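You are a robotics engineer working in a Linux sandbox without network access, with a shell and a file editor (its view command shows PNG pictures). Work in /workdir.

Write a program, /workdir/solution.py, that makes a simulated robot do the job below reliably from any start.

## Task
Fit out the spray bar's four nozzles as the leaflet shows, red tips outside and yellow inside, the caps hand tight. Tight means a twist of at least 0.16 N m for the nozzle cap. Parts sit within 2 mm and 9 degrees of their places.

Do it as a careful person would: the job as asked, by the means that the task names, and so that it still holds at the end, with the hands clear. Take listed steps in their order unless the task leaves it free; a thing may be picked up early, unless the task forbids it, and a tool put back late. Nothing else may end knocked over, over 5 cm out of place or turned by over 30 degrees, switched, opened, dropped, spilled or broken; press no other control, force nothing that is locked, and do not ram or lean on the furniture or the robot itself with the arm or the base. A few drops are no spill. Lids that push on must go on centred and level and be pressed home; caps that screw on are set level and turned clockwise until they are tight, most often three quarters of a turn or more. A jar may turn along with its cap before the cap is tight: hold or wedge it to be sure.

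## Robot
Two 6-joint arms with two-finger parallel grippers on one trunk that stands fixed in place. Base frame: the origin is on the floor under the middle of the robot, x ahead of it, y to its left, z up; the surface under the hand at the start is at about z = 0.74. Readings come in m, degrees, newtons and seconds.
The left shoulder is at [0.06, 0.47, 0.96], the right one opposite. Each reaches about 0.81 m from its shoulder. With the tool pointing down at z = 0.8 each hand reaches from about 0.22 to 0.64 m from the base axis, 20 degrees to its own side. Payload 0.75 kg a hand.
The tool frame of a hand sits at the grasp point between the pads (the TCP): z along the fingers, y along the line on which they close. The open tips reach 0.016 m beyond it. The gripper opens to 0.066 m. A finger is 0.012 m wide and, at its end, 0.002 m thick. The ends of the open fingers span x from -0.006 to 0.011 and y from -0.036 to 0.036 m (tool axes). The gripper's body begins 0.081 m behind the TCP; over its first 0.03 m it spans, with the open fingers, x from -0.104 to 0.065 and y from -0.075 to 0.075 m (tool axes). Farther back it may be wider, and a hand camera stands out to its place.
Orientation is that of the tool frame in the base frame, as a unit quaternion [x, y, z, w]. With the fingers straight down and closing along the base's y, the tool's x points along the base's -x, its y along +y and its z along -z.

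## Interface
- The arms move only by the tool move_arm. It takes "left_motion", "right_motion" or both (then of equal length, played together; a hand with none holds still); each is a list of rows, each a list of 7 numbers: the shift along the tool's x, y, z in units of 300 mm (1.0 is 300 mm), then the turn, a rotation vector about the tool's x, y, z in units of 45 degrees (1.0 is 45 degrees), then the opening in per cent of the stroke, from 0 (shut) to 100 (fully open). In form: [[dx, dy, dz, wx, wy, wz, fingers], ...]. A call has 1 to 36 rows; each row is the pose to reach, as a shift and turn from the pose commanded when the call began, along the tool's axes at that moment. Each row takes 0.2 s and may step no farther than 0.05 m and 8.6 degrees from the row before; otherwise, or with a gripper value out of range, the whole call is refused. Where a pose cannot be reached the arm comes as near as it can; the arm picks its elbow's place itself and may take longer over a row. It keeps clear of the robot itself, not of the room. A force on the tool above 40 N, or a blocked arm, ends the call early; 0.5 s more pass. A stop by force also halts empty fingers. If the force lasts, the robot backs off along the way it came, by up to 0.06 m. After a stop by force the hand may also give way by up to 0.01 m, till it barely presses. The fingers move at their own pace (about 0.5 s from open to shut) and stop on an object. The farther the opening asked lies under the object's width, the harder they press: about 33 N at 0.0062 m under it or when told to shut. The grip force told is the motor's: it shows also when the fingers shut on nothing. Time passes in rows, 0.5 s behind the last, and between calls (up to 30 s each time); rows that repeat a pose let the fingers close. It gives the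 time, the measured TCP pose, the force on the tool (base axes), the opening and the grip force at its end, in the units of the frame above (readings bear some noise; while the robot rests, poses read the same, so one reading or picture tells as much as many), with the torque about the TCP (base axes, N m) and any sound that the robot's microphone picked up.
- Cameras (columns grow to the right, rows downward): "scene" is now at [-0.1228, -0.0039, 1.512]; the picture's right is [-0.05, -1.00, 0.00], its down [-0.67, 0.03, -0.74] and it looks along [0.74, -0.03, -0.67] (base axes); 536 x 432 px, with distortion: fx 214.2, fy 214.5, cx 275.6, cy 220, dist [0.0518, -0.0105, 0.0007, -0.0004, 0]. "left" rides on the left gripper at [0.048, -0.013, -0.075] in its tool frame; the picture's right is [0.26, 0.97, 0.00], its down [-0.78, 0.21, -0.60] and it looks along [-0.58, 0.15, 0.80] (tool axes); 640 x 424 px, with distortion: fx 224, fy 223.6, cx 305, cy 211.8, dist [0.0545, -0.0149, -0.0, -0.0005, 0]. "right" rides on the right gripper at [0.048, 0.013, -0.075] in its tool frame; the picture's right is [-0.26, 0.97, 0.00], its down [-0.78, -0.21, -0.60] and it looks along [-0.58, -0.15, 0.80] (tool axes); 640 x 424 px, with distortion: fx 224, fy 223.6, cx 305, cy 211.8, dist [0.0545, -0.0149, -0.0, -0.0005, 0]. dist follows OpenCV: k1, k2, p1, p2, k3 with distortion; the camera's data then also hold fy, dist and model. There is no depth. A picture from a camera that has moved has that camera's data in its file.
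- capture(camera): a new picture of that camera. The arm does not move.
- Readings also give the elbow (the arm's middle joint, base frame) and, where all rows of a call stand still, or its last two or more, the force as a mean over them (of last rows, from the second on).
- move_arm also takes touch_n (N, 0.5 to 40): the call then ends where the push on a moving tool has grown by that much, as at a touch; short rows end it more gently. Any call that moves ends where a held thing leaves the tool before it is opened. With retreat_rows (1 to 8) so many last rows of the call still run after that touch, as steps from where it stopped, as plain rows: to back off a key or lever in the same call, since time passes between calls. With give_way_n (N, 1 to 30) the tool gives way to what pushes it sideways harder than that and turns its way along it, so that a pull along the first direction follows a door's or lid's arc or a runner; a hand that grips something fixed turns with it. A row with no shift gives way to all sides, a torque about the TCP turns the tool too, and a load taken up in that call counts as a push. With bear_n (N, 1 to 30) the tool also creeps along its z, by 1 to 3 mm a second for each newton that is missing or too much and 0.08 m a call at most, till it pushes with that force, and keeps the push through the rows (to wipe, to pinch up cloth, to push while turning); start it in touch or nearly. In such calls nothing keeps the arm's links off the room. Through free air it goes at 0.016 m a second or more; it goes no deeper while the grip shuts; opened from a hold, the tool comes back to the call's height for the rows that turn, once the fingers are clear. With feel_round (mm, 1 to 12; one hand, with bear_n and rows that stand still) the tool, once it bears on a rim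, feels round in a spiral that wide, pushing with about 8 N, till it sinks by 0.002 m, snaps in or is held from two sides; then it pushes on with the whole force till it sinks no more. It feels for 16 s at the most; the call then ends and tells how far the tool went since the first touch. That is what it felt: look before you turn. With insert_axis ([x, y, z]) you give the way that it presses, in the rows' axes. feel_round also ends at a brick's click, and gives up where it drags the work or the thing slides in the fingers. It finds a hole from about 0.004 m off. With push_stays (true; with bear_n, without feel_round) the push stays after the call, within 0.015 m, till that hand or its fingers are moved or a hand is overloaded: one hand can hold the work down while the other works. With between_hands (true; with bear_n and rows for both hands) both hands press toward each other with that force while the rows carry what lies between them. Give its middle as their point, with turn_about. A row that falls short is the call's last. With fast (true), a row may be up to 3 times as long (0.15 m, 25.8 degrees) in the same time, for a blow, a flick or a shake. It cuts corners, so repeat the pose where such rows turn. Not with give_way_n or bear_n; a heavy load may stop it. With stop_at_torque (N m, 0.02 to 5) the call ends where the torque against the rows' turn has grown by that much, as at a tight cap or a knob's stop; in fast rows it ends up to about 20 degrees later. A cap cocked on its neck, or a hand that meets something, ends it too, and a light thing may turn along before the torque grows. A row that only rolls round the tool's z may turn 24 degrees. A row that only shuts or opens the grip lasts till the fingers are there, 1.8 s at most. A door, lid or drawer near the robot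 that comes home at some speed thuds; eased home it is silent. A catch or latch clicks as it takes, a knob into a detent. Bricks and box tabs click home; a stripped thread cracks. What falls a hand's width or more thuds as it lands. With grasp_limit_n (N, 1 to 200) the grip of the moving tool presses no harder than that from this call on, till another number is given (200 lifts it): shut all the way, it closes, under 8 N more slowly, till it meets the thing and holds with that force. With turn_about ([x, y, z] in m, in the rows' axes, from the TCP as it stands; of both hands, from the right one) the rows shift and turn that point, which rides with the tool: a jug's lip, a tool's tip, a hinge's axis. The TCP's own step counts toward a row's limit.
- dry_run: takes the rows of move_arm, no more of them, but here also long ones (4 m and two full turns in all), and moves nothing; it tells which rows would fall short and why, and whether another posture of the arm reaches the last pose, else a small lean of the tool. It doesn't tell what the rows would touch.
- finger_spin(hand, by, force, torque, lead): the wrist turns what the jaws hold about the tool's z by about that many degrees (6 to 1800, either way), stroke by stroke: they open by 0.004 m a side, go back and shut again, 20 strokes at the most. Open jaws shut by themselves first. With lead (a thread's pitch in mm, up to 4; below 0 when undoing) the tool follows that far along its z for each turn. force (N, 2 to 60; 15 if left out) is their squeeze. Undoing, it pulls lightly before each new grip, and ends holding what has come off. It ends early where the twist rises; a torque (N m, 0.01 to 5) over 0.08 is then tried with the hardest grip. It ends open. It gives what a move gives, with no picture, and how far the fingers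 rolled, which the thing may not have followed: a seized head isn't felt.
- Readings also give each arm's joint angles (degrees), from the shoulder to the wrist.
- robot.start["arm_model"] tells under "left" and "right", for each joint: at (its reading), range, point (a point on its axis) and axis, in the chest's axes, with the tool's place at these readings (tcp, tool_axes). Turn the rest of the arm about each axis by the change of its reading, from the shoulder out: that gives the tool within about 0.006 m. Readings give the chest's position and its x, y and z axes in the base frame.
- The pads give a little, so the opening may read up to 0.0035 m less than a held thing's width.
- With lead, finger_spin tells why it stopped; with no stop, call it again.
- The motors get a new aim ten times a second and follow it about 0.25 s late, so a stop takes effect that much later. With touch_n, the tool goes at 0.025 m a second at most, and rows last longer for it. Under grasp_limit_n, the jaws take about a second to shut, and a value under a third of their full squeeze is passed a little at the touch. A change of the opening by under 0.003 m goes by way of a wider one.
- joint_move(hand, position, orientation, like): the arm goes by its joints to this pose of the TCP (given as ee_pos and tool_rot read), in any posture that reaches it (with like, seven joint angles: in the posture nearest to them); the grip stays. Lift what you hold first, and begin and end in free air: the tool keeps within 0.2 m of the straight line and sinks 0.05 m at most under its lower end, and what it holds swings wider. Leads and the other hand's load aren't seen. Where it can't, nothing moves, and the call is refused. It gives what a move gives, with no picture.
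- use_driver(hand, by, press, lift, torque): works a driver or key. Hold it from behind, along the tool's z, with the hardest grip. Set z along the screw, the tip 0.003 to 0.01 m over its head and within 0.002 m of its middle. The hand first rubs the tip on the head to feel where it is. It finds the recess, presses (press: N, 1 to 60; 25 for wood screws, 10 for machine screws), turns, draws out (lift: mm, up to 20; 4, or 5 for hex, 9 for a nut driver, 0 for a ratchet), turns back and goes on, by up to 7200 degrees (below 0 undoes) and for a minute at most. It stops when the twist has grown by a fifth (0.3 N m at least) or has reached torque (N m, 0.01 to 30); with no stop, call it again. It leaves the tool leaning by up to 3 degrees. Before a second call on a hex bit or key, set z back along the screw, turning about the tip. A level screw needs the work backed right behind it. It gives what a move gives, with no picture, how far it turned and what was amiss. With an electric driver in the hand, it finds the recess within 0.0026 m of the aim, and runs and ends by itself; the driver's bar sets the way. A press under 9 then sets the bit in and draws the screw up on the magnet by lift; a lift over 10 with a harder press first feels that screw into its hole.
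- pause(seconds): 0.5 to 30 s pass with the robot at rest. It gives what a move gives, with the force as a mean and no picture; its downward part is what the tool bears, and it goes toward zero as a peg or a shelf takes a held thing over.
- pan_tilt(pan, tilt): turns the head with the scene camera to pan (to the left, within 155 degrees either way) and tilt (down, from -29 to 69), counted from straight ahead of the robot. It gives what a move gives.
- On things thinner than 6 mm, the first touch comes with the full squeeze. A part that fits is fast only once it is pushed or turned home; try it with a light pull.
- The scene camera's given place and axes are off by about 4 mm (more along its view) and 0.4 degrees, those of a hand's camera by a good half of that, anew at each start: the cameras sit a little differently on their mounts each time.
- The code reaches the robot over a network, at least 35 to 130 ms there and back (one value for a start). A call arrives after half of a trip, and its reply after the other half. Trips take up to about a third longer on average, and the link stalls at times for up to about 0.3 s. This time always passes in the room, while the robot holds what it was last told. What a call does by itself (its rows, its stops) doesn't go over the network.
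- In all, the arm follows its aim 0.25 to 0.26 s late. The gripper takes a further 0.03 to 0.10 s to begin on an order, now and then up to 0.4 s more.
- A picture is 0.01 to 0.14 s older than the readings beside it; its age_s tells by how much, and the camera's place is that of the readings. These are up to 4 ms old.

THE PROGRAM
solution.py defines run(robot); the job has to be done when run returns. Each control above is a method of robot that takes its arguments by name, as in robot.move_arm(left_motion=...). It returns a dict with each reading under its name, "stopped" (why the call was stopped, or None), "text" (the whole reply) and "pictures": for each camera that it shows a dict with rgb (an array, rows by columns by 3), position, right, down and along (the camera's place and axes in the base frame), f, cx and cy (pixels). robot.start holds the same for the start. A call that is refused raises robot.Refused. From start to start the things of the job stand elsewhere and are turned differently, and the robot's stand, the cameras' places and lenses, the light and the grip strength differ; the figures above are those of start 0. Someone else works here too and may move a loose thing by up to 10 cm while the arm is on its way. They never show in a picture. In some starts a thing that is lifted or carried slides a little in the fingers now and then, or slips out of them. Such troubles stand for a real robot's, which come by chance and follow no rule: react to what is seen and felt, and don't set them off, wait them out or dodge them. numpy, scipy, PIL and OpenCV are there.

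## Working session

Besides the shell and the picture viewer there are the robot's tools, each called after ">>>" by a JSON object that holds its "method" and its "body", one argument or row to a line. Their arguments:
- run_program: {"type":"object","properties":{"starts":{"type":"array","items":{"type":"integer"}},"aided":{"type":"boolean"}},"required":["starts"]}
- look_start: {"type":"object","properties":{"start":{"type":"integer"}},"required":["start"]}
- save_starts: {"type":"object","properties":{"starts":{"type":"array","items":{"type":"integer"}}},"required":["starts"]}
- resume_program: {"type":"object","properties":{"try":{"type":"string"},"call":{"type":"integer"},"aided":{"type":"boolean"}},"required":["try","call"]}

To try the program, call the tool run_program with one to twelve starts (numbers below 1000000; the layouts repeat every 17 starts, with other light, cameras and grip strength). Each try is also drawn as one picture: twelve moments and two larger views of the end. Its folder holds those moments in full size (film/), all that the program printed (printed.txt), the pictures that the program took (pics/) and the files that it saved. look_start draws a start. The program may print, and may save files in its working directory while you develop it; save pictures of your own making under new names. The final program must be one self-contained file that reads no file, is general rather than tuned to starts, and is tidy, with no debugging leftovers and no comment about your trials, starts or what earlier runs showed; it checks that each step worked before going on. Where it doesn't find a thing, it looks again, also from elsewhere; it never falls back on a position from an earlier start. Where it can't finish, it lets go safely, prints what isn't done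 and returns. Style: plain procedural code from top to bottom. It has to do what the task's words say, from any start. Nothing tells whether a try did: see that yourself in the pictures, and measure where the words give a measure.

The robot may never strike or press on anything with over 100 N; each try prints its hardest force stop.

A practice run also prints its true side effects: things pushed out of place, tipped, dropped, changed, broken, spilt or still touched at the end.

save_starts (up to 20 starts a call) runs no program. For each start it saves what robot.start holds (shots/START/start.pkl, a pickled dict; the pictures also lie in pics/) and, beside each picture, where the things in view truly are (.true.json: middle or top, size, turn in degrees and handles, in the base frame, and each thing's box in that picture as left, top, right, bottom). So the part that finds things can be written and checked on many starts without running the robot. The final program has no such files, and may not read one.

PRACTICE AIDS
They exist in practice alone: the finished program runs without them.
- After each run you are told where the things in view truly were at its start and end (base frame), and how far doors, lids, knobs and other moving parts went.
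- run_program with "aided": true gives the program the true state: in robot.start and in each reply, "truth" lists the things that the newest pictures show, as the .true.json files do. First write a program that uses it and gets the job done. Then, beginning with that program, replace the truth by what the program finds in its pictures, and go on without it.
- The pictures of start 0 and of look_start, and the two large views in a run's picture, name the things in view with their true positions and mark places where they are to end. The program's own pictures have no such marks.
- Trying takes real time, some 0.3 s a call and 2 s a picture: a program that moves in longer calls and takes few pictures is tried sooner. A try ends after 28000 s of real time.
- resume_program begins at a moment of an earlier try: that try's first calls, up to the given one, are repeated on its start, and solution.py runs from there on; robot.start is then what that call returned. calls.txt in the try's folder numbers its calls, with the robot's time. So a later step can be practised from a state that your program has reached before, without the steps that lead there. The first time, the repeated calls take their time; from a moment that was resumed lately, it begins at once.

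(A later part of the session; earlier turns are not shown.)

```bash
cd /workdir && cat src/05_dev.py src/10_base.py src/20_shapes.py src/25_models.py
```

```text
import os, pickle, time  #dev
LOG = []  #dev
def note(*words):  #dev
    with np.printoptions(precision=2, suppress=True, linewidth=200):  #dev
        print(*[round(float(w), 2) if isinstance(w, (float, np.floating)) else w for w in words], flush=True, **({"file": open("notes.txt", "a")} if "/runs/" in os.getcwd() else {}))  #dev
def trace(world, arm, kind, reply, view=None, **more):  #dev
    world["calls"] = world.get("calls", 0) + 1  #dev
    world["time"] = reply.get("time", world.get("time"))  #dev
    entry = dict(kind=kind, call=world["calls"], hand=arm["hand"], reply={k: v for k, v in reply.items() if k != "pictures"}, **{k: np.copy(arm[k]) for k in ("q", "aim", "way", "lags", "width")}, **more)  #dev
    if view is not None:  #dev
        world["shots"] = view["n"] = entry["n"] = world.get("shots", 0) + 1  #dev
        entry["view"] = {k: v for k, v in view.items() if k not in ("smooth", "free")}  #dev
    if reply.get("stopped"): note("STOPPED", reply["time"], reply["stopped"])  #dev
    LOG.append(entry)  #dev
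    with open("log.pkl", "ab") as f: pickle.dump(entry, f)  #dev
def keep(world, name):  #dev
    pickle.dump({k: v for k, v in world.items() if k != "robot"}, open(name + ".pkl", "wb"))  #dev
def true(near, radius=14):  #dev
    found = [t for t in LOG[-1]["reply"].get("truth", []) if "spray bar" not in t["name"] and length(np.array(t.get("centre", [9, 9])[:2]) * 1000 - near[:2]) < radius]  #dev
    return "T:" + ";".join("%s %d,%d,%d t%d y%d" % (t["name"].replace("nozzle ", "").replace("swirl ", "")[:3], *np.rint(np.array(t["centre"]) * 1000), t["tilt"], t["yaw"]) for t in found)  #dev
"""Fit out the spray bar: strainers, swirl cores, tips, then caps screwed hand tight.

Lengths are in mm, joint angles in radians, and poses are 4 x 4 matrices in the base frame.
"""
import cv2
import numpy as np
from scipy.linalg import block_diag
from scipy.spatial import ConvexHull
from scipy.spatial.transform import Rotation

HANDS = ("left", "right")
SIDE = {"left": 1.0, "right": -1.0}
JOINTS = [0, 1, 3, 4, 5, 6]  # the third of the seven readings is no joint
X, Y, Z = np.eye(3)
STROKE = 66.0
FINGERTIP = np.array([4.5, 0.0, 15.6])  # middle of the fingers' ends, in the tool frame
UPPER_ARM, FOREARM, WRIST_TO_TOOL, ELBOW_SET = 305.8, 300.0, 200.0, 0.1958
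TABLE_TOP = 740.0

# A joint's aim less its angle, once it has turned down (first row) or up: friction and sag.
LAGS = np.radians([[-0.15, -1.5, -0.95, -0.25, -0.25, -0.3], [0.15, -0.25, -0.2, 0.25, 0.25, 0.3]])


# ---------------------------------------------------------------- geometry

def unit(v):
    return v / np.maximum(np.linalg.norm(v, axis=-1, keepdims=True), 1e-12)


def length(v):
    return float(np.linalg.norm(v))


def angle_between(a, b):
    return float(np.degrees(np.arccos(np.clip(unit(a) @ unit(b), -1, 1))))


def rotation(vector):
    return cv2.Rodrigues(np.asarray(vector, float))[0]


def rotation_vector(matrix):
    return Rotation.from_matrix(matrix).as_rotvec()


def turn(axis, degrees):
    return rotation(np.radians(degrees) * axis)


def pose(position=(0, 0, 0), axes=None):
    result = np.eye(4)
    result[:3, 3] = position
    if axes is not None:
        result[:3, :3] = axes
    return result


def inverse(frame):
    return pose(-frame[:3, 3] @ frame[:3, :3], frame[:3, :3].T)


def apply(frame, points):
    return np.asarray(points) @ frame[:3, :3].T + frame[:3, 3]


def shifted(frame, shift):
    return pose(frame[:3, 3] + shift, frame[:3, :3])


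def squared_up(matrix):
    u, _, vt = np.linalg.svd(matrix)
    return u @ vt


# ---------------------------------------------------------------- kinematics

def forward(arm, q):
    """The tool's pose at these joint angles, and its Jacobian."""
    frame, points, axes = np.eye(4), [], []
    for axis, point, change in zip(arm["axes"], arm["points"], q - arm["at"]):
        points.append(apply(frame, point))
        axes.append(frame[:3, :3] @ axis)
        step = rotation(axis * change)
        frame = frame @ pose(point - step @ point, step)
    frame = frame @ arm["tool"]
    axes = np.array(axes)
    return frame, np.vstack([np.cross(axes, frame[:3, 3] - np.array(points)).T, axes.T])


def refine_joints(arm, tool, q):
    """The joint angles close to q that give this tool pose."""
    scale = np.array([1, 1, 1, 200, 200, 200])
    for _ in range(12):
        frame, jacobian = forward(arm, q)
        error = scale * np.r_[tool[:3, 3] - frame[:3, 3],
                              rotation_vector(tool[:3, :3] @ frame[:3, :3].T)]
        if length(error) < 0.01:
            break
        jacobian = jacobian * scale[:, None]
        q = q + np.linalg.solve(jacobian.T @ jacobian + 40 * np.eye(6), jacobian.T @ error)
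    return q


def camera_pose(picture):
    axes = np.c_[picture["right"], picture["down"], picture["along"]]
    return pose(1000 * np.array(picture["position"]), squared_up(axes))


def tool_pose(reply, hand):
    return pose(1000 * np.array(reply[hand + "_ee_pos"]),
                Rotation.from_quat(reply[hand + "_tool_rot"]).as_matrix())


def make_arm(start, hand):
    """An arm's geometry, the corrections to it that pictures will tell, and its state."""
    model = start["arm_model"][hand]
    chest = pose(1000 * np.array(start["chest position"]), np.array(start["chest axes"]).T)
    tool = chest @ pose(1000 * np.array(model["tcp"]), squared_up(np.array(model["tool_axes"]).T))
    at = np.radians(model["at"])[JOINTS]
    arm = {
        "hand": hand, "at": at, "tool": tool,
        "limits": np.radians(model["range"])[JOINTS],
        "points": apply(chest, 1000 * np.array(model["point"])[JOINTS]),
        "axes": unit(np.array(model["axis"])[JOINTS] @ chest[:3, :3].T),
        "camera": inverse(tool) @ camera_pose(start["pictures"][hand]),
        "offsets": np.zeros(6), "mount": np.zeros(3), "base": np.zeros(3), "fingertip": FINGERTIP,
        "q": at.copy(), "aim": tool_pose(start, hand), "way": np.zeros(6), "lags": LAGS.copy(),
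        "width": 1000 * start[hand + "_grip_width"], "opening": STROKE, "load": None,
    }
    arm["signs"] = np.sign(forward(arm, np.zeros(6))[1][3:].sum(axis=0))
    return arm


def true_tool(arm, q):
    return shifted(forward(arm, q + arm["offsets"])[0], arm["base"])


def true_camera(arm, q):
    return true_tool(arm, q) @ shifted(arm["camera"], arm["mount"])


def grip_pose(arm, q=None):
    """Where the middle between the fingers' ends truly is, with the tool's axes."""
    return true_tool(arm, arm["q"] if q is None else q) @ pose(arm["fingertip"])


def camera_in_grip(arm):
    return shifted(arm["camera"], arm["mount"] - arm["fingertip"])


def hand_axes(heading, lean):
    """Fingers down and closing level, the camera toward the heading, the tips leaning that way."""
    return turn(Z, heading) @ turn(Y, -lean) @ np.diag([1.0, -1.0, -1.0])


def bearing(arm, point):
    reach = point - arm["points"][1]
    return float(np.degrees(np.arctan2(reach[1], reach[0])))


def solve_joints(arm, grip):
    """The joint readings that put the fingers' ends at this pose, or None if out of reach."""
    tool = shifted(grip, -arm["base"]) @ pose(-arm["fingertip"])
    wrist = apply(tool, -WRIST_TO_TOOL * Z) - arm["points"][1]
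    cosine = (wrist @ wrist - UPPER_ARM ** 2 - FOREARM ** 2) / (2 * UPPER_ARM * FOREARM)
    if abs(cosine) > 0.99:
        return None
    bend, waist = np.arccos(cosine), np.arctan2(wrist[1], wrist[0])
    shoulder = (np.arctan2(length(wrist[:2]), wrist[2]) - ELBOW_SET
                - np.arctan2(FOREARM * np.sin(bend), UPPER_ARM + FOREARM * cosine))
    rest = (rotation(waist * Z) @ rotation((shoulder + bend + ELBOW_SET) * Y)).T @ tool[:3, :3]
    q = np.array([waist, shoulder, bend + ELBOW_SET, np.arctan2(rest[1, 2], rest[0, 2]),
                  np.arccos(np.clip(rest[2, 2], -1, 1)), np.arctan2(rest[2, 1], -rest[2, 0])])
    return refine_joints(arm, tool, q * arm["signs"]) - arm["offsets"]


def ease(arm, q):
    """Degrees by which a posture keeps from joint limits, a straight elbow and a straight wrist."""
    if q is None:
        return -1.0
    return float(np.degrees(min((q - arm["limits"][:, 0]).min(), (arm["limits"][:, 1] - q).min(),
                                0.5 * (q[2] - 0.5), q[4] - 0.2, 2.6 - q[2])))


# ---------------------------------------------------------------- shapes
# A shape is a set of convex solids with sample points along their edges. An edge's tone gives the
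# ways in which the (logarithmic) colour may change across it, from the inside to the outside.

TONES = {
    "dark": [(0.33, 0.33, 0.33)] * 2, "bright": [(-0.33, -0.33, -0.33)] * 2,
    "green": [(1.0, -1.0, 0.0)] * 2, "red": [(-0.6, 0.6, 0.0)] * 2,
    "yellow": [(-0.5, -0.35, 0.55)] * 2, "blue": [(0.6, 0.0, -0.6)] * 2,
    "brass": [(-0.3, -0.4, 0.7), (-0.4, 0.0, 0.0)], "grey": [(0.1, 1.25, -0.35), (-0.55, 0.6, -1.0)],
}


def circle(radius, count=24):
    angles = 2 * np.pi * np.arange(count) / count
    return radius * np.c_[np.cos(angles), np.sin(angles)]


def prism(corners, low, high, tone, place=np.eye(4), spacing=2.0):
    """A convex polygon (corners anticlockwise) drawn out along z."""
    corners = np.c_[corners, np.zeros(len(corners))]
    following = np.roll(corners, -1, axis=0)
    normals = unit(np.cross(following - corners, Z))
    rows = []
    for a, b, normal, before in zip(corners, following, normals, np.roll(normals, 1, axis=0)):
        for start, end, other in ((a + low * Z, b + low * Z, -Z), (a + high * Z, b + high * Z, Z),
                                  (a + low * Z, a + high * Z, before)):
            count = max(1, round(length(end - start) / spacing))
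            rows += [(start + (end - start) * (k + 0.5) / count, unit(end - start),
                      unit(normal + other), normal, other) for k in range(count)]
    rows = np.array(rows) @ place[:3, :3].T
    rows[:, 0] += place[:3, 3]
    faces = np.vstack([normals, -Z, Z]) @ place[:3, :3].T
    levels = np.r_[(normals * corners).sum(axis=1), -low, high] + faces @ place[:3, 3]
    return {"rows": rows, "tone": tone, "faces": faces, "levels": levels}


def cylinder(radius, low, high, tone, place=np.eye(4)):
    return prism(circle(1.006 * radius), low, high, tone, place)


def box(x0, x1, y0, y1, low, high, tone, spacing=3.0):
    return prism([(x0, y0), (x1, y0), (x1, y1), (x0, y1)], low, high, tone, spacing=spacing)


def ring(radius, height, tone, place=np.eye(4)):
    """A circle that shows on a face, such as the mouth of a hole."""
    out = np.c_[circle(1.0), np.zeros(24)]
    up = np.tile(Z, (24, 1))
    rows = np.stack([radius * out + height * Z, np.cross(up, out), out, up, -up], axis=1)
    rows = rows @ place[:3, :3].T
    rows[:, 0] += place[:3, 3]
    return {"rows": rows, "tone": tone}


def line(start, end, outward, tone):
    count = round(length(np.subtract(end, start)))
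    rows = [(point, unit(np.subtract(end, start)), outward, Z, -Z)
            for point in np.linspace(start, end, count + 1)[1:-1]]
    return {"rows": np.array(rows, float), "tone": tone}


def shape(*pieces):
    drawn = [piece for piece in pieces if piece["tone"]]
    counts = [len(piece["rows"]) for piece in drawn]
    return {
        "rows": np.concatenate([piece["rows"] for piece in drawn]),
        "tone": np.repeat([piece["tone"] for piece in drawn], counts),
        "colour": np.repeat([TONES[piece["tone"]] for piece in drawn], counts, axis=0),
        "painted": np.repeat(["faces" not in piece for piece in drawn], counts),
        "solids": [piece for piece in pieces if "faces" in piece],
    }


def entry_along(solid, eye, rays):
    """How far along each ray it enters the solid (infinite where it misses)."""
    room = solid["levels"] - solid["faces"] @ eye
    speed = rays @ solid["faces"].T
    reach = room / np.where(np.abs(speed) < 1e-9, 1e-9, speed)
    enters = np.where(speed < -1e-9, reach, 0).max(axis=1)
    leaves = np.where(speed < -1e-9, np.inf, reach).min(axis=1)
    return np.where(enters < leaves, enters, np.inf)


def outline(model, eye):
    """The edge samples that stand out from this viewpoint, and their outward directions."""
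    points, tangents, outward, first, second = model["rows"].transpose(1, 0, 2)
    rays = points - eye
    chosen = np.flatnonzero((first * rays).sum(axis=1) * (second * rays).sum(axis=1) < 0)
    rays, painted = rays[chosen], model["painted"][chosen]
    across = unit(np.cross(tangents[chosen], rays))
    across *= np.sign((across * outward[chosen]).sum(axis=1))[:, None]
    near = 1 - 0.5 / np.linalg.norm(rays, axis=1)
    seen = ~painted | (np.abs((first[chosen] * unit(rays)).sum(axis=1)) > 0.3)
    for solid in model["solids"]:
        alike = ~painted & (model["tone"][chosen] == solid["tone"])
        entry = entry_along(solid, eye, rays + 0.7 * alike[:, None] * across)
        seen &= np.where(alike, np.isinf(entry), entry > near)
    return chosen[seen], across[seen]


# ---------------------------------------------------------------- the things, as measured
# The board's frame has its origin in the middle of its top, and the bar's on the board under its
# tee. A part's frame is in its middle, with z the way that is up when it is fitted.

BOARD_HALF, BOARD_THICK = np.array([150.0, 320.0]), 14.0
BAR_ON_BOARD = pose((74.4, 0, 0))
NECKS = [pose((0, y, 55)) for y in (135, 45, -45, -135)]
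BORE = 8.0
HOLDERS = [pose((-15.3, 75 + 58 * k, 0)) for k in range(4)]

BOARD = shape(
    box(-150, 150, -320, 320, -BOARD_THICK, 0, "green", 10.0),
    box(48.5, 60.5, -161.5, 161.5, 0, 9.3, "dark"),
    *[box(48.5, 101.5, low, low + 11.5, 0, 9.3, "dark") for low in (-161.5, 150)],
    *[box(90, 101.5, low, low + 20, 0, 9.3, "dark") for low in (-150, 130)],
    *[ring(3, 10, "bright", pose((x, y, 0))) for x in (54.5, 95.5) for y in (-155.5, 155.5)],
    *[ring(5.5, 10.5, "dark", holder) for holder in HOLDERS],
    *[cylinder(8.2, 0, 10.5, None, holder) for holder in HOLDERS],
    *[box(61, 89, neck[1, 3] - 14, neck[1, 3] + 14, 0, 55, None) for neck in NECKS],
    box(67, 83, -135, 135, 10, 26, None), box(65, 120, -10, 10, 8, 28, None))

NECK = shape(box(-14, 14, -14, 14, -46, -25, "dark", 1.5), cylinder(10.5, -16, 0, "dark"),
             cylinder(12, -25, -17, None), ring(BORE, 0, "dark"))

BAR = shape(
    *[box(-14, 14, neck[1, 3] - 14, neck[1, 3] + 14, 9, 30, "dark") for neck in NECKS],
    *[cylinder(10.5, -16, 0, "dark", neck) for neck in NECKS],
    *[cylinder(12, -25, -17, None, neck) for neck in NECKS],
    box(-10.3, 10.3, -10.3, 10.3, 8.7, 28.3, "brass"), box(5, 45, -10, 10, 8, 28, None),
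    cylinder(8, -135, 135, None, pose((0, 0, 18), turn(X, 90))))

PARTS = {
    "strainer": shape(cylinder(7.5, 10, 12, "bright"), ring(3.3, 12, "dark"),
                      cylinder(4.7, -9.5, 10, "grey"), cylinder(5.1, -11.4, -9.5, "bright")),
    "core": shape(prism(circle(7.5, 6), -3.7, 3.7, "brass")),
    **{colour: shape(cylinder(7.4, -7.5, -4, colour), cylinder(5.6, -4, 4.5, colour),
                     cylinder(4, 4.5, 7, colour)) for colour in ("red", "yellow", "blue")},
    "cap": shape(cylinder(15, -9, 9, "grey"), ring(5.8, 9, "dark"),
                 ring(11.3, 9, "dark", pose(axes=turn(X, 180)))),
}

RADII = {kind: 15.0 if kind == "cap" else 7.5 for kind in PARTS}

# Corners of a finger: y counts outward from its pad, and z back from its end.
FINGER_END = np.array([(5.24, 0, 0), (-5.24, 0, 0)])
FINGER_HULL = np.array([(4.6, 0, 0), (-4.6, 0, 0), (-36, 9.4, -71), (15, 8, -75), (5.5, 36, -37),
                        (20, 50, -60), (-36, 70, -75), (20, 70, -75)])

# Corners of the convex pieces of a hand, from the middle between the fingers' ends.
FINGER = np.array([(5.3, 0, 0), (-5.3, 0, 0), (5.3, 2.5, 0), (-5.3, 2, 0), (9.2, 14.4, -25),
                   (-36, 0, -80), (-36, 30, -80), (18, 0, -80), (18, 40, -80)])
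HAND_BODY = [np.array([(x, y, z) for x in xs for y in (-half, half) for z in (front, -135)], float)
             for xs, half, front in (((-40, 25), 76, -92), ((20, 63), 36, -90), ((-108, -30), 26, -116))]


def on_finger(points, width, side):
    return (np.asarray(points) + Y * width / 2) * (1, side, 1)


def finger_edges(width):
    lines = []
    for side in (-1, 1):
        front, back, inner, outer = on_finger([*FINGER_END, (-15.85, 2.89, -30), (9.2, 14.4, -25)],
                                              width, side)
        lines += [line(front, back, Z, "dark"), line(back, inner, -side * Y, "dark"),
                  line(front, outer, Z, "dark")]
    return shape(*lines)
```

```bash
cd /workdir && cat src/30_edges.py src/40_motion.py src/50_looking.py
```

```text
# ---------------------------------------------------------------- pictures

def project(lens, points):
    """Pixels of points given in the camera's own frame."""
    fx, fy, cx, cy, k1, k2, p1, p2, k3 = lens
    depth = np.maximum(points[..., 2], 1.0)
    x, y = points[..., 0] / depth, points[..., 1] / depth
    r2 = np.minimum(x * x + y * y, 4.0)
    radial = 1 + r2 * (k1 + r2 * (k2 + r2 * k3))
    inside = r2 < 4.0
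    u = x * radial + inside * (2 * p1 * x * y + p2 * (r2 + 2 * x * x))
    v = y * radial + inside * (2 * p2 * x * y + p1 * (r2 + 2 * y * y))
    return np.stack([fx * u + cx, fy * v + cy], axis=-1)


def pixels_of(view, points):
    return project(view["lens"], apply(inverse(view["camera"]), points))


def rays_of(view, pixels):
    fx, fy, cx, cy = view["lens"][:4]
    matrix = np.array([[fx, 0, cx], [0, fy, cy], [0, 0, 1]])
    flat = cv2.undistortPoints(np.reshape(pixels, (-1, 1, 2)).astype(float), matrix,
                               view["lens"][4:])[:, 0]
    return unit(np.c_[flat, np.ones(len(flat))]) @ view["camera"][:3, :3].T


def sample(image, pixels):
    """The image's values at an (n, m, 2) array of pixels."""
    return cv2.remap(image, pixels.astype(np.float32), None, cv2.INTER_LINEAR)


def is_free(view, pixels):
    """Which pixels lie in the picture and clear of the fingers."""
    rows, columns = view["free"].shape
    u = np.clip(np.rint(pixels[..., 0]), 0, columns - 1).astype(int)
    v = np.clip(np.rint(pixels[..., 1]), 0, rows - 1).astype(int)
    return view["free"][v, u] > 0


def strongest(change, colour, steps, favour):
    """Place, strength and index of the best edge along each row of colour changes."""
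    strength = (colour @ change.transpose(0, 2, 1)).max(axis=1)
    before, middle, after = strength[:, :-2], strength[:, 1:-1], strength[:, 2:]
    peaks = np.where((middle >= before) & (middle > after), np.maximum(middle, 0), 0)
    best = np.arange(len(peaks)), (peaks * favour).argmax(axis=1)
    bend = np.minimum(before[best] - 2 * middle[best] + after[best], -1e-6)
    offset = steps[best[1]] + np.clip(0.25 * (before[best] - after[best]) / bend, -0.25, 0.25)
    return offset, np.where((peaks * favour)[best] > 0, peaks[best], 0), best[1]


def match_edges(view, model, place, reach, screens=()):
    """Search the picture across the model's outline, up to reach pixels either way.

    Gives the edge points, how many pixels each moves outward per mm of shift, the offsets at
    which edges were found, and how clear these are (0 to 1). Screens are (solid, pose) pairs
    that may stand in front.
    """
    eye = view["camera"][:3, 3]
    chosen, across = outline(model, apply(inverse(place), eye))
    points = apply(place, model["rows"][chosen, 0])
    keep = is_free(view, pixels_of(view, points))
    for solid, frame in screens:
        keep &= entry_along(solid, apply(inverse(frame), eye), (points - eye) @ frame[:3, :3]) > 0.98
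    chosen, points, across = chosen[keep], points[keep], across[keep] @ place[:3, :3].T
    if not len(chosen):
        return {"points": points, "slope": points, "offset": np.zeros(0), "clear": np.zeros(0),
                "chosen": chosen}
    spread = pixels_of(view, points[:, None] + 0.05 * np.vstack([np.zeros(3), np.eye(3)]))
    pixels, per_mm = spread[:, 0], (spread[:, 1:] - spread[:, :1]) / 0.05
    along = unit(np.einsum("nk,nkp->np", model["rows"][chosen, 1] @ place[:3, :3].T, per_mm))
    normal = along[:, ::-1] * (1, -1)
    normal *= np.sign(np.einsum("nk,nkp,np->n", across, per_mm, normal))[:, None]
    steps = np.arange(-reach - 1.5, reach + 1.51, 0.5)
    line = pixels[:, None] + steps[:, None] * normal[:, None]
    profile = 25 + sum(sample(view["smooth"], line + side * along[:, None]) / 3.0
                       for side in (-1, 0, 1))
    change, level = profile[:, 4:] - profile[:, :-4], profile[:, 2:-2]
    colour, steps = model["colour"][chosen], steps[3:-3]
    rough, _, best = strongest(change / level, colour, steps, np.exp(-0.7 * (steps / reach) ** 2))
    level = level[np.arange(len(best)), best + 1][:, None]
    offset, strength, _ = strongest(change / level, colour, steps,
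                                    np.abs(steps - rough[:, None]) < 1.3)
    clear = np.clip((strength - 0.03) / 0.12, 0, 1)
    clear *= is_free(view, pixels + offset[:, None] * normal)
    return {"points": points, "slope": np.einsum("nkp,np->nk", per_mm, normal), "offset": offset,
            "clear": clear, "chosen": chosen}


def twist_rows(match, centre):
    """Pixels that each edge moves for a shift and a small turn about the centre."""
    return np.c_[match["slope"], np.cross(match["points"] - centre, match["slope"])]


def robust_step(rows, offsets, clear, state, spread, tolerance):
    """The step that best explains the offsets, with state kept to about its spread."""
    prior = np.diag(1.0 / np.asarray(spread, float) ** 2)
    step = np.zeros(rows.shape[1])
    for scale in tolerance * np.array([3, 2, 1.4, 1, 1, 1]):
        weight = clear / (1 + ((offsets - rows @ step) / scale) ** 2) ** 2
        step = np.linalg.solve((rows.T * weight) @ rows + prior,
                               rows.T @ (weight * offsets) - prior @ state)
    return step


def agreement(match, tolerance=1.0):
    return match["clear"] * np.exp(-0.5 * (match["offset"] / tolerance) ** 2)


def joined(matches):
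    return {key: np.concatenate([match[key] for match in matches]) for key in matches[0]}


def fit_pose(views, model, place, spread, reaches, screens=()):
    """Move the model, by about spread (shift, then turn), till its outline fits the pictures.

    Of several pictures each has a little play, as its camera's place is not known exactly.
    """
    spread = np.maximum(np.r_[spread, [0.5 * (len(views) > 1)] * 3 * len(views)], 1e-6)
    state = np.zeros(len(spread))
    for reach in reaches:
        matches = [match_edges(view, model, shifted(place, play), reach, screens)
                   for view, play in zip(views, state[6:].reshape(-1, 3))]
        match = joined(matches)
        rows = np.c_[twist_rows(match, place[:3, 3]), block_diag(*[m["slope"] for m in matches])]
        step = robust_step(rows, match["offset"], match["clear"], state, spread, reach / 3)
        match["offset"] = match["offset"] - rows @ step
        state += step
        place = pose(place[:3, 3] + step[:3], rotation(step[3:6]) @ place[:3, :3])
    return place, match


def share_seen(match):
    tolerance = np.hypot(0.55, 0.4 * np.linalg.norm(match["slope"], axis=1))
    return agreement(match, tolerance).sum() / (len(match["offset"]) + 3)


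def best_fit(views, model, guesses, spread, reaches, screens=()):
    """The best of the fits from these poses, and the share of its outline that was seen."""
    for stage, kept in ((reaches[:2], 5), (reaches[1:], 1)):
        fits = [fit_pose(views, model, guess, spread, stage, screens) for guess in guesses]
        fits = sorted(fits, key=lambda fit: -share_seen(fit[1]))[:kept]
        guesses = [place for place, _ in fits]
    return guesses[0], share_seen(fits[0][1])


# ---------------------------------------------------------------- motion

CLEAR_HEIGHT = TABLE_TOP + 112
BOARD_TO_LEAFLET = 165.0


def take_readings(world, reply):
    for hand, arm in world["arms"].items():
        rough = np.radians(reply[hand + "_joint angles"])[JOINTS]
        arm["q"] = refine_joints(arm, tool_pose(reply, hand), rough)
        arm["width"] = 1000 * reply[hand + "_grip_width"]


def send(world, arm, aims, opening, **options):
    """Command these tool poses, a row each."""
    arm["opening"] = arm["opening"] if opening is None else float(np.clip(opening, 0, STROKE))
    rows = [[*(step[:3, 3] / 300).round(8).tolist(),
             *(np.degrees(rotation_vector(step[:3, :3])) / 45).round(8).tolist(),
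             100 * arm["opening"] / STROKE] for step in inverse(arm["aim"]) @ np.array(aims)]
    reply = world["robot"].move_arm(**{arm["hand"] + "_motion": rows}, **options)
    take_readings(world, reply)
    arm["aim"] = tool_pose(reply, arm["hand"]) if reply["stopped"] else aims[-1]
    trace(world, arm, "move", reply, options=options)  #dev
    if reply["stopped"] and "stop_at_torque" not in options:
        raise RuntimeError(f"the {arm['hand']} arm was stopped: {reply['stopped']}")
    return reply


def set_fingers(world, arm, opening, rows=3, **options):
    return send(world, arm, [arm["aim"]] * rows, opening, **options)


def drive(world, arm, path, opening=None, learn=0.6, **options):
    """Take the arm through these joint angles, each aim leading by the joint's lag.

    The lags learn from where the arm ends, which is only of use while it touches nothing.
    """
    for first in range(0, len(path), 36):
        previous, aims = arm["q"], []
        for q in path[first:first + 36]:
            arm["way"] = np.clip(0.7 * arm["way"] + 1500 * (q - previous), -1, 1)
            shares = np.array([1 - arm["way"], 1 + arm["way"]]) / 2
            aims.append(forward(arm, q + (shares * arm["lags"]).sum(axis=0))[0])
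            previous = q
        reply = send(world, arm, aims, opening, **options)
        LOG[-1]["goal"] = previous  #dev
        if reply["stopped"]:
            break
        lags = arm["lags"] + learn * (shares > 0.9) * (previous - arm["q"]) * [0.5, 1, 1, 0.3, 0.3, 0.3]
        arm["lags"] = np.clip(lags, LAGS - 0.017, LAGS + 0.017)
    return reply


def steered(arm, point, shift):
    """Joint angles that shift a point of the hand a little, by the shoulder and the wrist alone."""
    tool, jacobian = forward(arm, arm["q"] + arm["offsets"])
    lever = apply(grip_pose(arm), point) - tool[:3, 3]
    rows = np.vstack([jacobian[:3] + np.cross(jacobian[3:].T, lever).T, jacobian[5]])
    q = arm["q"].copy()
    q[[1, 3, 4, 5]] += np.linalg.solve(rows[:, [1, 3, 4, 5]], np.r_[shift, 0.0])
    return q


def straight_path(arm, start, end, pace):
    """Joint angles along the straight way between two poses of the fingers' ends."""
    shift, swing = end[:3, 3] - start[:3, 3], rotation_vector(end[:3, :3] @ start[:3, :3].T)
    count = int(max(1, np.ceil(length(shift) / pace), np.ceil(length(swing) / 0.08)))
    path = [solve_joints(arm, pose(start[:3, 3] + part * shift,
                                   rotation(part * swing) @ start[:3, :3]))
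            for part in np.arange(1, count + 1) / count]
    return [q for q in path if q is not None] or [arm["q"]]


def glide(world, arm, grip, opening=None, pace=15.0, **options):
    return drive(world, arm, straight_path(arm, grip_pose(arm), grip, pace), opening, **options)


def kept_clear(world, arm, q):
    """The posture q, with the hand moved above the bar's height and in front of the leaflet."""
    wall = np.inf if world["board"] is None else world["board"][0, 3] + BOARD_TO_LEAFLET
    for _ in range(2):
        corners = apply(grip_pose(arm, q), np.vstack([np.zeros(3), *HAND_BODY]))
        shift = min(0, wall - corners[:, 0].max()) * X + max(0, CLEAR_HEIGHT - corners[:, 2].min()) * Z
        rows = forward(arm, q)[1][:3, :3]
        q = q + np.r_[np.linalg.solve(rows.T @ rows + 900 * np.eye(3), rows.T @ shift), 0, 0, 0]
    return q


def travel(world, arm, grip, opening=None):
    """Go up, over everything on the board, and straight down to this pose."""
    here = grip_pose(arm)
    leave, arrive = (shifted(end, max(0.0, CLEAR_HEIGHT - end[2, 3]) * Z) for end in (here, grip))
    rise, descent = straight_path(arm, here, leave, 20), straight_path(arm, grip, arrive, 20)[::-1]
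    change = descent[0] - rise[-1]
    ways = [kept_clear(world, arm, rise[-1] + part * change) for part in np.linspace(0, 1, 13)]
    steps = [inverse(forward(arm, a)[0]) @ forward(arm, b)[0] for a, b in zip(ways, ways[1:])]
    rows = np.cumsum([0] + [max(length(step[:3, 3]) / 28, length(rotation_vector(step[:3, :3])) / 0.09)
                            for step in steps])
    marks = np.linspace(0, rows[-1], int(rows[-1]) + 2)[1:-1]
    over = np.transpose([np.interp(marks, rows, joint) for joint in np.transpose(ways)])
    return drive(world, arm, [*rise, *over, *descent, solve_joints(arm, grip)], opening)


def settle(world, arm, goal, point=np.zeros(3), tolerance=0.5):
    """Bring a point of the hand down to the goal in small steps; gives the error that is left."""
    for tries_left in range(7, -1, -1):
        error = goal - apply(grip_pose(arm), point)
        if not tries_left or (length(error[:2]) < tolerance and error[2] > -0.7):
            world["settles"] = 7 - tries_left  #dev
            return error
        q = steered(arm, point, error)
        q[1] = max(q[1], arm["q"][1]) if error[2] < 1.5 else q[1]
        drive(world, arm, list(np.linspace(arm["q"], q, 2 + int(length(error) / 3))[1:]))


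def park(world, arm):
    """Go to the arm's own side, out of the other arm's way."""
    place = pose((330, 480 * SIDE[arm["hand"]], 960), hand_axes(180, 0))
    if length((grip_pose(arm) - place)[:3, 3]) > 40:
        travel(world, arm, place)


def make_way(world, arm):
    for other in world["arms"].values():
        if other is not arm:
            park(world, other)


def reset_aim(world, arm):
    """Give the arm, which is in free air, an aim that is known exactly."""
    aim = forward(arm, arm["q"] + arm["lags"].mean(axis=0))[0]
    reply = world["robot"].joint_move(
        hand=arm["hand"], position=(aim[:3, 3] / 1000).tolist(),
        orientation=Rotation.from_matrix(aim[:3, :3]).as_quat().tolist(),
        like=np.degrees(np.insert(arm["q"], 2, 0.0)).tolist())
    arm["aim"], arm["way"] = aim, np.zeros(6)
    world["calls"] += 1  #dev
    take_readings(world, reply)


# ---------------------------------------------------------------- looking and calibrating

def make_view(picture):
    free = np.zeros(picture["rgb"].shape[:2], np.uint8)
    free[3:-3, 3:-3] = 1
    return {"smooth": cv2.GaussianBlur(np.asarray(picture["rgb"], np.uint8), (0, 0), 0.7),
            "lens": np.r_[picture["f"], picture["fy"], picture["cx"], picture["cy"], picture["dist"]],
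            "camera": camera_pose(picture), "free": free}


def mask_fingers(arm, view, margin=5):
    view["free"][3:-3, 3:-3] = 1
    for side in (-1, 1):
        corners = apply(inverse(camera_in_grip(arm)), on_finger(FINGER_HULL, view["width"], side))
        hull = cv2.convexHull(np.rint(project(view["lens"], corners)).astype(np.int32))
        cv2.fillConvexPoly(view["free"], hull, 0)
        cv2.polylines(view["free"], [hull], True, 0, margin)


def look(world, arm):
    """A picture from this hand, placed by the arm's readings."""
    reply = world["robot"].capture(camera=arm["hand"])
    view = make_view(reply["pictures"][arm["hand"]])
    view.update(hand=arm["hand"], q=arm["q"], width=arm["width"], camera=true_camera(arm, arm["q"]))
    mask_fingers(arm, view)
    trace(world, arm, "look", reply, view=view)  #dev
    return view


def find_board(world):
    """The board's pose from the head camera: the greenest rectangle of its size."""
    view = make_view(world["robot"].capture(camera="scene")["pictures"]["scene"])
    world["calls"] += 1  #dev
    height, step = TABLE_TOP + BOARD_THICK, 4.0
    grid = np.stack([*np.mgrid[100:900:step, -700:700:step], np.full((200, 350), height)], axis=-1)
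    colours = np.log(10.0 + sample(view["smooth"], pixels_of(view, grid)))
    green = np.clip(colours[..., 1] - colours[..., 0], -0.3, 0.3).astype(np.float32)
    offsets = np.stack([*np.mgrid[-55:56, -95:96], np.zeros((111, 191))], axis=-1) * step
    found = []
    for yaw in range(-12, 13):
        beyond = (np.abs((offsets @ turn(Z, yaw))[..., :2]) - BOARD_HALF).max(axis=-1)
        pattern = (-np.sign(beyond) * (np.abs(beyond) < 25)).astype(np.float32)
        scores = cv2.filter2D(green, -1, pattern / np.abs(pattern).sum())
        best = np.unravel_index(scores.argmax(), scores.shape)
        found.append((scores[best], pose(grid[best], turn(Z, yaw))))
    score, board = max(found, key=lambda item: item[0])
    note("board", score, board[:3, 3], board[1, 0])  #dev
    return board if score > 0.03 else None


def calibrate_fingers(arm, views):
    """Find where the ends of the open fingers are in front of the hand's camera."""
    blend = {"smooth": np.mean([view["smooth"] for view in views], axis=0, dtype=np.float32),
             "lens": views[0]["lens"], "camera": arm["camera"], "free": np.ones_like(views[0]["free"])}
    guesses = [pose(FINGERTIP + (x, y, z)) for x in (-4, 0, 4) for y in (-4, 0, 4) for z in (-5, 0, 5)]
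    place, score = best_fit([blend], finger_edges(np.median([view["width"] for view in views])),
                            guesses, [3, 3, 3, 0, 0, 0], (10, 6, 3, 2))
    arm["fingertip"] = place[:3, 3] + arm["mount"]
    note("fingers", arm["hand"], place[:3, 3] - FINGERTIP, score)  #dev
    for view in views:
        mask_fingers(arm, view)
    return score > 0.6


def calibrate_arms(world, views):
    """Fit each arm's joint offsets, camera mount and base, and the board's place, to the pictures."""
    arms, state, board = world["arms"], np.zeros(27), world["board"]
    spread = ([0.04] * 6 + [2.5] * 6) * 2 + [4, 4, 0.01]
    for reach in (36, 24, 14, 9, 6, 4, 3):
        rows, matches = [], []
        for view in views:
            arm, column = arms[view["hand"]], 12 * HANDS.index(view["hand"])
            view["camera"] = true_camera(arm, view["q"])
            tool, jacobian = true_tool(arm, view["q"]), forward(arm, view["q"] + arm["offsets"])[1]
            for model, place in ((BOARD, world["board"]), (BAR, world["board"] @ BAR_ON_BOARD)):
                match = match_edges(view, model, place, reach)
                match["clear"] *= (reach < 10) | (model["tone"][match["chosen"]] == "green")
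                block = np.zeros((len(match["offset"]), 27))
                block[:, column:column + 6] = -twist_rows(match, tool[:3, 3]) @ jacobian
                block[:, column + 6:column + 9] = -match["slope"] @ tool[:3, :3]
                block[:, column + 9:column + 12] = -match["slope"]
                block[:, 24:] = twist_rows(match, world["board"][:3, 3])[:, [0, 1, 5]]
                rows.append(block)
                matches.append(match)
        match = joined(matches)
        state += robust_step(np.vstack(rows), match["offset"], 0.1 * match["clear"], state, spread,
                             reach / 3)
        for arm, values in zip((arms[hand] for hand in HANDS), state[:24].reshape(2, 12)):
            arm["fingertip"] = arm["fingertip"] + values[6:9] - arm["mount"]
            arm["offsets"], arm["mount"], arm["base"] = np.split(values.copy(), (6, 9))
        world["board"] = pose(board[:3, 3] + (*state[24:26], 0), rotation(state[26] * Z) @ board[:3, :3])
    world["bar"] = world["board"] @ BAR_ON_BOARD
    note("calibration", state * (([57.3] * 6 + [1] * 6) * 2 + [1, 1, 57.3]), agreement(match, 2).mean())  #dev
    return agreement(match, 2).mean() > 0.25


def place_camera(world, view):
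    """Correct the camera's pose by the edges of the board and the bar."""
    state = np.zeros(6)
    for reach in (6, 3, 2):
        eye = view["camera"][:3, 3]
        matches = [match_edges(view, BOARD, world["board"], reach),
                   match_edges(view, BAR, world["bar"], reach)]
        match = joined(matches)
        step = robust_step(-twist_rows(match, eye), match["offset"], 0.3 * match["clear"], state,
                           [1.2] * 3 + [0.004] * 3, reach / 3)
        state += step
        view["camera"] = pose(eye + step[:3], rotation(step[3:]) @ view["camera"][:3, :3])
    view["fit"] = state * [1, 1, 1, 57.3, 57.3, 57.3], agreement(match).sum()  #dev


def sight(world, arm):
    """A picture placed by the board and the bar, with the way from it to the arm's own reckoning."""
    view = look(world, arm)
    place_camera(world, view)
    view["to_arm"] = true_camera(arm, view["q"]) @ inverse(view["camera"])
    return view


def viewpoint(arm, point, preferred, lean=30.0):
    """An easy pose with the fingers' ends at the point, its heading near the preferred one."""
    choices = []
    for heading in range(0, 360, 15):
        grip = pose(point, hand_axes(preferred + heading, lean))
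        room = length((apply(grip, (-60, 0, -130)) - arm["points"][1])[:2])
        if room > 190 and ease(arm, solve_joints(arm, grip)) > 8:
            choices.append((min(heading, 360 - heading), grip))
    return min(choices, key=lambda choice: choice[0])[1] if choices else None


def survey(world, arm):
    """Pictures of this arm's side of the table from many postures."""
    views, side = [], SIDE[arm["hand"]]
    for x, height, swing, across in ((-185, 125, 40, (10, 130, 250, 370)),
                                     (-60, 150, 180, (420, 300, 180)),
                                     (40, 125, -35, (420, 290, 160, 40)),
                                     (-70, 125, -30, (20, 170))):
        for y in across:
            point = np.array([world["board"][0, 3] + x, side * y, TABLE_TOP + height])
            reach = (point - arm["points"][1]) * (1, 1, 0)
            point += unit(reach) * max(0.0, 260 - length(reach))
            grip = viewpoint(arm, point, bearing(arm, point) + side * swing)
            if grip is not None:
                travel(world, arm, grip, STROKE)
                views.append(look(world, arm))
    park(world, arm)
    return views
```

```bash
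cd /workdir && cat src/60_finding.py src/70_planning.py
```

```text
# ---------------------------------------------------------------- finding the parts

CELL = 1.5

# What marks a part in a map from above: the map's height over the ground, a mix of its colours,
# the size of the spot, the radius at which the spot has ended, and its least strength.
CUES = [
    (("red",), 6, (1, -1.3, 0.3), 2.5, 13, 0.15),
    (("blue",), 6, (-0.5, -0.5, 1), 2.5, 13, 0.15),
    (("yellow", "core"), 6, (0.3, 0.7, -1), 2.5, 13, 0.1),
    (("cap",), 6, (0.3, -1.3, 1), 6, 23, 0.015),
    (("strainer",), 24, (-0.33, -0.33, -0.33), 1, 5.5, 0.15),
    (("strainer",), 6, (0.53, -0.53, 1), 2.5, 16, 0.12),
]


def on_board(world, points):
    return apply(inverse(world["board"]), points)


def ground(world, points, margin=0.0):
    """The height of the board or the table under these points."""
    over = (np.abs(on_board(world, points)[..., :2]) < BOARD_HALF + margin).all(axis=-1)
    return TABLE_TOP + BOARD_THICK * over


def board_screen(world):
    return [(BOARD["solids"][0], world["board"])]


def depth_below(kind, axes):
    """How far a part that is turned like this reaches down from its middle."""
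    return -(PARTS[kind]["rows"][:, 0] @ axes[2]).min()


def tilt_of(place):
    return angle_between(place[:3, 2], Z)


def colour_map(views, grid):
    """The mean logarithmic colour that the pictures show at these points, and how many do."""
    total, weights, counts = 0.0, 1e-6, 0
    for view in views:
        pixels, rays = pixels_of(view, grid), grid - view["camera"][:3, 3]
        distance = np.linalg.norm(rays, axis=-1)
        seen = is_free(view, pixels) & (rays[..., 2] < -0.6 * distance)
        weight = (seen * (200 / distance) ** 3)[..., None]
        total = total + weight * np.log(15.0 + sample(view["smooth"], pixels))
        weights, counts = weights + weight, counts + seen
    return (total / weights).astype(np.float32), counts


def spots(values, size, radius, least):
    """The cells that stand out from nearly all of a ring around them, strongest first."""
    cells = np.stack(np.indices(values.shape)[::-1], axis=-1)
    fine = cv2.GaussianBlur(values, (0, 0), min(size, 2) / CELL)
    around = np.sort([sample(fine, cells + offset) for offset in circle(radius / CELL, 12)], axis=0)
    strength = cv2.GaussianBlur(values, (0, 0), size / CELL) - around[-3]
    strength = cv2.GaussianBlur(strength, (0, 0), 0.5 * size / CELL)
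    peaks = np.argwhere((strength == cv2.dilate(strength, np.ones((13, 13)))) & (strength > least))
    return sorted(map(tuple, peaks), key=lambda peak: -strength[peak])


def resting_poses(kind, point):
    """Ways in which a part may stand, lean or lie on this point."""
    places = []
    for tilt, count in ((0, 1), (40, 6), (90, 12), (140, 6), (180, 1)):
        for azimuth in np.arange(count) * 360 / count:
            axes = turn(Z, azimuth) @ turn(Y, tilt) @ turn(Z, 30 * (tilt + azimuth / 360 >= 90.5))
            places.append(pose(point + depth_below(kind, axes) * Z, axes))
    return places


def nearest_views(views, point, count):
    seeing = [view for view in views if is_free(view, pixels_of(view, point))]
    return sorted(seeing, key=lambda view: length(view["camera"][:3, 3] - point))[:count]


def make_part(kind, place, score):
    if kind == "core" and place[2, 2] < 0:  # a core is the same either way up
        place = place @ pose(axes=turn(X, 180))
    return {"kind": kind, "place": place, "score": score, "inspected": False}


def identify(world, views, kinds, point):
    """The part of one of these kinds that best explains what the pictures show on this point."""
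    parts = [make_part(kind, *best_fit(views, PARTS[kind], resting_poses(kind, point),
                                       [3, 3, 2, 0.2, 0.2, 0.2], (6, 4, 3, 2), board_screen(world)))
             for kind in kinds]
    world.setdefault("tried", []).append(("/".join("%s %.2f t%d" % (p["kind"][:3], p["score"], tilt_of(p["place"])) for p in parts), max(p["score"] for p in parts), point))  #dev
    return max(parts, key=lambda part: part["score"])


def find_parts(world, views):
    """The loose parts that the pictures show."""
    cells = np.stack(np.mgrid[-196:170:CELL, -600:560:CELL], axis=-1)
    grid = apply(world["board"], np.dstack([cells, np.zeros(cells.shape[:2])]))
    grid[..., 2] = ground(world, grid, 1.0)
    maps = {height: colour_map(views, grid + height * Z) for height in (6, 24)}
    covered = cv2.erode(np.uint8(maps[6][1] >= 2), np.ones((11, 11))) > 0
    covered &= (np.abs(cells - BAR_ON_BOARD[:2, 3]) > (24, 158)).any(axis=-1)
    for holder in HOLDERS:
        covered &= np.linalg.norm(cells - holder[:2, 3], axis=-1) > 11
    parts = []
    for kinds, height, mix, size, edge, least in CUES:
        for cell in spots(maps[height][0] @ np.float32(mix), size, edge, least):
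            taken = any(length((part["place"][:3, 3] - grid[cell])[:2]) < RADII[part["kind"]] + 4
                        for part in parts)
            if covered[cell] and not taken:
                part = identify(world, nearest_views(views, grid[cell] + 6 * Z, 6), kinds, grid[cell])
                if part["score"] > 0.47:
                    parts.append(part)
    return parts


def take_stock(world):
    """Look the table over with both hands: calibrate the arms, and find the board and the parts."""
    make_way(world, None)
    board = find_board(world)
    if board is None:
        raise RuntimeError("the board was not seen")
    world["board"], views = board, []
    for arm in world["arms"].values():
        own = survey(world, arm)
        if not calibrate_fingers(arm, own):
            raise RuntimeError("the fingers were not seen")
        views += own
    for arm in world["arms"].values():
        arm.update(offsets=np.zeros(6), base=np.zeros(3), fingertip=arm["fingertip"] - arm["mount"],
                   mount=np.zeros(3))
    if not calibrate_arms(world, views):
        raise RuntimeError("the pictures do not fit the board")
    for view in views:
        view["camera"] = true_camera(world["arms"][view["hand"]], view["q"])
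        place_camera(world, view)
    world["parts"] = find_parts(world, views)
    note("parts", *["%s %.2f t%d" % (p["kind"][:3], p["score"], tilt_of(p["place"])) for p in world["parts"]])  #dev


def views_around(world, arm, point, heading):
    """Close, slanting pictures of a point from the sides that the arm can reach."""
    views = []
    for side in heading + np.arange(0, 360, 90):
        for lean in (-15, 0, 15, 30):
            axes = hand_axes(side, lean)
            line_of_sight = axes @ unit(np.array([-0.3, 0.0, 1.0]))
            eye = point + line_of_sight * (point[2] - CLEAR_HEIGHT - 80) / -line_of_sight[2]
            grip = pose(eye - axes @ camera_in_grip(arm)[:3, 3], axes)
            grip[2, 3] = max(grip[2, 3], CLEAR_HEIGHT)
            if ease(arm, solve_joints(arm, grip)) > 4 and headroom(world, arm, grip, STROKE) > 0:
                travel(world, arm, grip, STROKE)
                views.append(sight(world, arm))
                break
    return views


def inspect(world, arm, part):
    """Find from close by how a part stands or lies."""
    centre, axis = part["place"][:3, 3], part["place"][:3, 2]
    views = views_around(world, arm, centre, np.degrees(np.arctan2(axis[1], axis[0])) + 20)
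    point = np.r_[centre[:2], ground(world, centre)]
    part.update(identify(world, views, [part["kind"]], point), inspected=True)
    note("  inspect", part["kind"], [v["n"] for v in views], part["score"], part["place"][:3, 3], "tilt", tilt_of(part["place"]), part["place"][:3, 2], true(centre))  #dev
    if part["score"] < 0.45:
        raise RuntimeError(f"a {part['kind']} is not where it was")


# ---------------------------------------------------------------- planning grasps

PINCH = {"strainer": 12.5, "core": 5.0, "red": 5.0, "yellow": 5.0, "cap": 3.0}  # over the middle
SLANT = {"strainer": 0, "core": -8, "red": -8, "yellow": -8, "cap": 0}  # as it enters a neck
TOPPLE = {"strainer": 9, "core": 35, "red": 28, "yellow": 28, "cap": 35}  # it rights itself from here
LEAN_RANGE = (-45, 40)


def wrapped(degrees):
    return (degrees + 180) % 360 - 180


def hand_pieces(width):
    return [on_finger(FINGER, width, side) for side in (-1, 1)] + HAND_BODY


def headroom(world, arm, grip, width):
    """How far the hand keeps from the ground, the things beside the board, and the robot."""
    corners = apply(grip, np.vstack(hand_pieces(width)))
    away = np.linalg.norm(corners - grip[:3, 3], axis=1)
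    ahead = on_board(world, corners)[:, 0]
    floor = ground(world, corners, 1.0)
    floor[(floor == TABLE_TOP) & (away > 70) & (ahead > -BOARD_HALF[0])] += 36
    floor[corners[:, 0] < 175] = 845
    floor[ahead > BOARD_TO_LEAFLET] = 1200
    from_shoulder = np.linalg.norm((corners - arm["points"][1])[:, :2], axis=1).min()
    return min((corners[:, 2] - floor - 0.04 * np.maximum(away - 25, 0)).min(), from_shoulder - 150)


def obstacles(world, point, but=None):
    """Points on the edges of all that stands near this point."""
    things = [(BOARD, world["board"])]
    things += [(PARTS[part["kind"]], part["place"]) for part in world["parts"] if part is not but]
    points = np.vstack([apply(place, solid["rows"][:, 0])
                        for model, place in things for solid in model["solids"]])
    return points[np.linalg.norm(points - point, axis=1) < 220]


def clearance(grip, width, points):
    """How far the hand keeps from these points, less a margin that grows toward the wrist."""
    points = apply(inverse(grip), points)
    margin = 0.04 * np.maximum(np.linalg.norm(points, axis=1) - 25, 0)
    planes = [ConvexHull(piece).equations for piece in hand_pieces(width)]
    return min(((points @ plane[:, :3].T + plane[:, 3]).max(axis=1) - margin).min(initial=50.0)
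               for plane in planes)


def reach_ease(arm, grip):
    """The ease of a pose and of the way straight down to it."""
    above = shifted(grip, (CLEAR_HEIGHT - grip[2, 3]) * Z)
    return min(ease(arm, solve_joints(arm, end)) for end in (grip, above))


def merit(world, arm, grip, width, points):
    """How good a pose is to take or leave a part in; minus infinity if it can't be taken."""
    if headroom(world, arm, grip, width) < 0.5 or (easy := reach_ease(arm, grip)) < 3:
        return -np.inf
    room = clearance(grip, width, points)
    return 0.3 * min(easy, 15) + 1.5 * min(room, 5) + 6 * min(room - 1, 0)


def grasp_on(part, heading, lean):
    """The pose in which the fingers' ends pinch the end of the part that is toward the hand."""
    axes, place = hand_axes(heading, lean), part["place"]
    toward_hand = -np.sign(place[:3, 2] @ axes[:, 2]) * place[:3, 2]
    grip = pose(place[:3, 3] + PINCH[part["kind"]] * toward_hand, axes) @ pose(3.5 * Z)
    floor = place[2, 3] - depth_below(part["kind"], place[:3, :3])
    return shifted(grip, max(0.0, floor + 1.3 - apply(grip, FINGER_END)[:, 2].min()) * Z)


def lean_to_stand(part, heading, lean):
    """The hand's lean at which the part, once taken like this, is upright."""
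    axis = part["place"][:3, 2] @ turn(Z, heading)
    return wrapped(lean - np.degrees(np.arctan2(-axis[0], axis[2])))


def open_width(kind):
    return 2 * RADII[kind] + 14


def plan_grasp(world, arm, part, leans):
    """The merit, heading and lean of the best grasp with one of these leans."""
    place, choices = part["place"], [(-np.inf, 0, 0)]
    points = obstacles(world, place[:3, 3], part)
    if 20 < tilt_of(place) < 160:
        headings = np.degrees(np.arctan2(place[1, 2], place[0, 2])) + np.array([0, 180])
    else:
        headings = np.arange(0, 360, 12)
    for heading in headings:
        for lean in leans:
            upright = lean_to_stand(part, heading, lean)
            beyond = abs(upright - np.clip(upright, *LEAN_RANGE))
            value = merit(world, arm, grasp_on(part, heading, lean), open_width(part["kind"]), points)
            choices.append((value - 0.4 * beyond - 0.06 * abs(lean - 32), heading, lean))
    return max(choices)


def neck_top(world, index):
    return (world["bar"] @ NECKS[index])[:3, 3]


def neck_heading(world, arm, index, lean):
    """The ease and heading of the best posture over a neck, with the camera on top."""
    top = neck_top(world, index)
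    headings = bearing(arm, top) + np.array([-35, -25, -15, 15, 25, 35])
    return max((reach_ease(arm, pose(top + 3 * Z, hand_axes(heading, lean)) @ pose(2 * X)), heading)
               for heading in headings)


def fitting_leans(world, arm, kind, index):
    """The leans with which this arm may take an upright part so as to fit it on this neck."""
    return [lean for lean in (24, 32, 37, 41)
            if neck_heading(world, arm, index, lean + SLANT[kind])[0] > 3]


def free_spots(world, wanted):
    """Points on the front of the board, those with most room and near the wanted one first."""
    cells = np.mgrid[-120:11:13, -285:286:15, 0:1].reshape(3, -1).T
    points = apply(world["board"], cells)
    points = points[np.argsort(np.linalg.norm(points - wanted, axis=1))[:150]]
    others = obstacles(world, points[0])[:, :2]
    value = [min(np.linalg.norm(others - point[:2], axis=1).min(), 45) - 0.08 * length(point - wanted)
             for point in points]
    return points[np.argsort(value)[::-1]]


def plan_release(world, arm, kind, held, wanted, taker=None, leans=()):
    """Where to set a held part down: upright if the hand can lean so far, else on its side.

    A part that ends upright is put where the taker, if there is one, can take it with these leans.
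    """
    upright = np.degrees(np.arctan2(held[0, 2], -held[2, 2]))
    lean = np.clip(upright, *LEAN_RANGE)
    stands = abs(upright - lean) < TOPPLE[kind]
    if not stands:
        lean = np.clip(upright - 90 * np.sign(upright), *LEAN_RANGE)
    for spot in free_spots(world, wanted)[:40]:
        points, choices = obstacles(world, spot), []
        for swing in range(0, 360, 20) if stands else (-100, -80, 80, 100):
            axes = hand_axes(bearing(arm, spot) + swing, lean)
            place = pose(spot + depth_below(kind, axes @ held[:3, :3]) * Z, axes @ held[:3, :3])
            grip = place @ inverse(held)
            grip = shifted(grip, max(0.0, spot[2] + 1 - apply(grip, FINGER_END)[:, 2].min()) * Z)
            choices.append((merit(world, arm, grip, open_width(kind), points), grip, place))
        value, grip, place = max(choices, key=lambda choice: choice[0])
        part = make_part(kind, pose(spot + depth_below(kind, np.eye(3)) * Z) if stands else place, 1.0)
        if value > 6 and not (stands and taker and plan_grasp(world, taker, part, leans)[0] < 6):
            return grip, part
    raise RuntimeError(f"there is no room to set a {kind} down")
```

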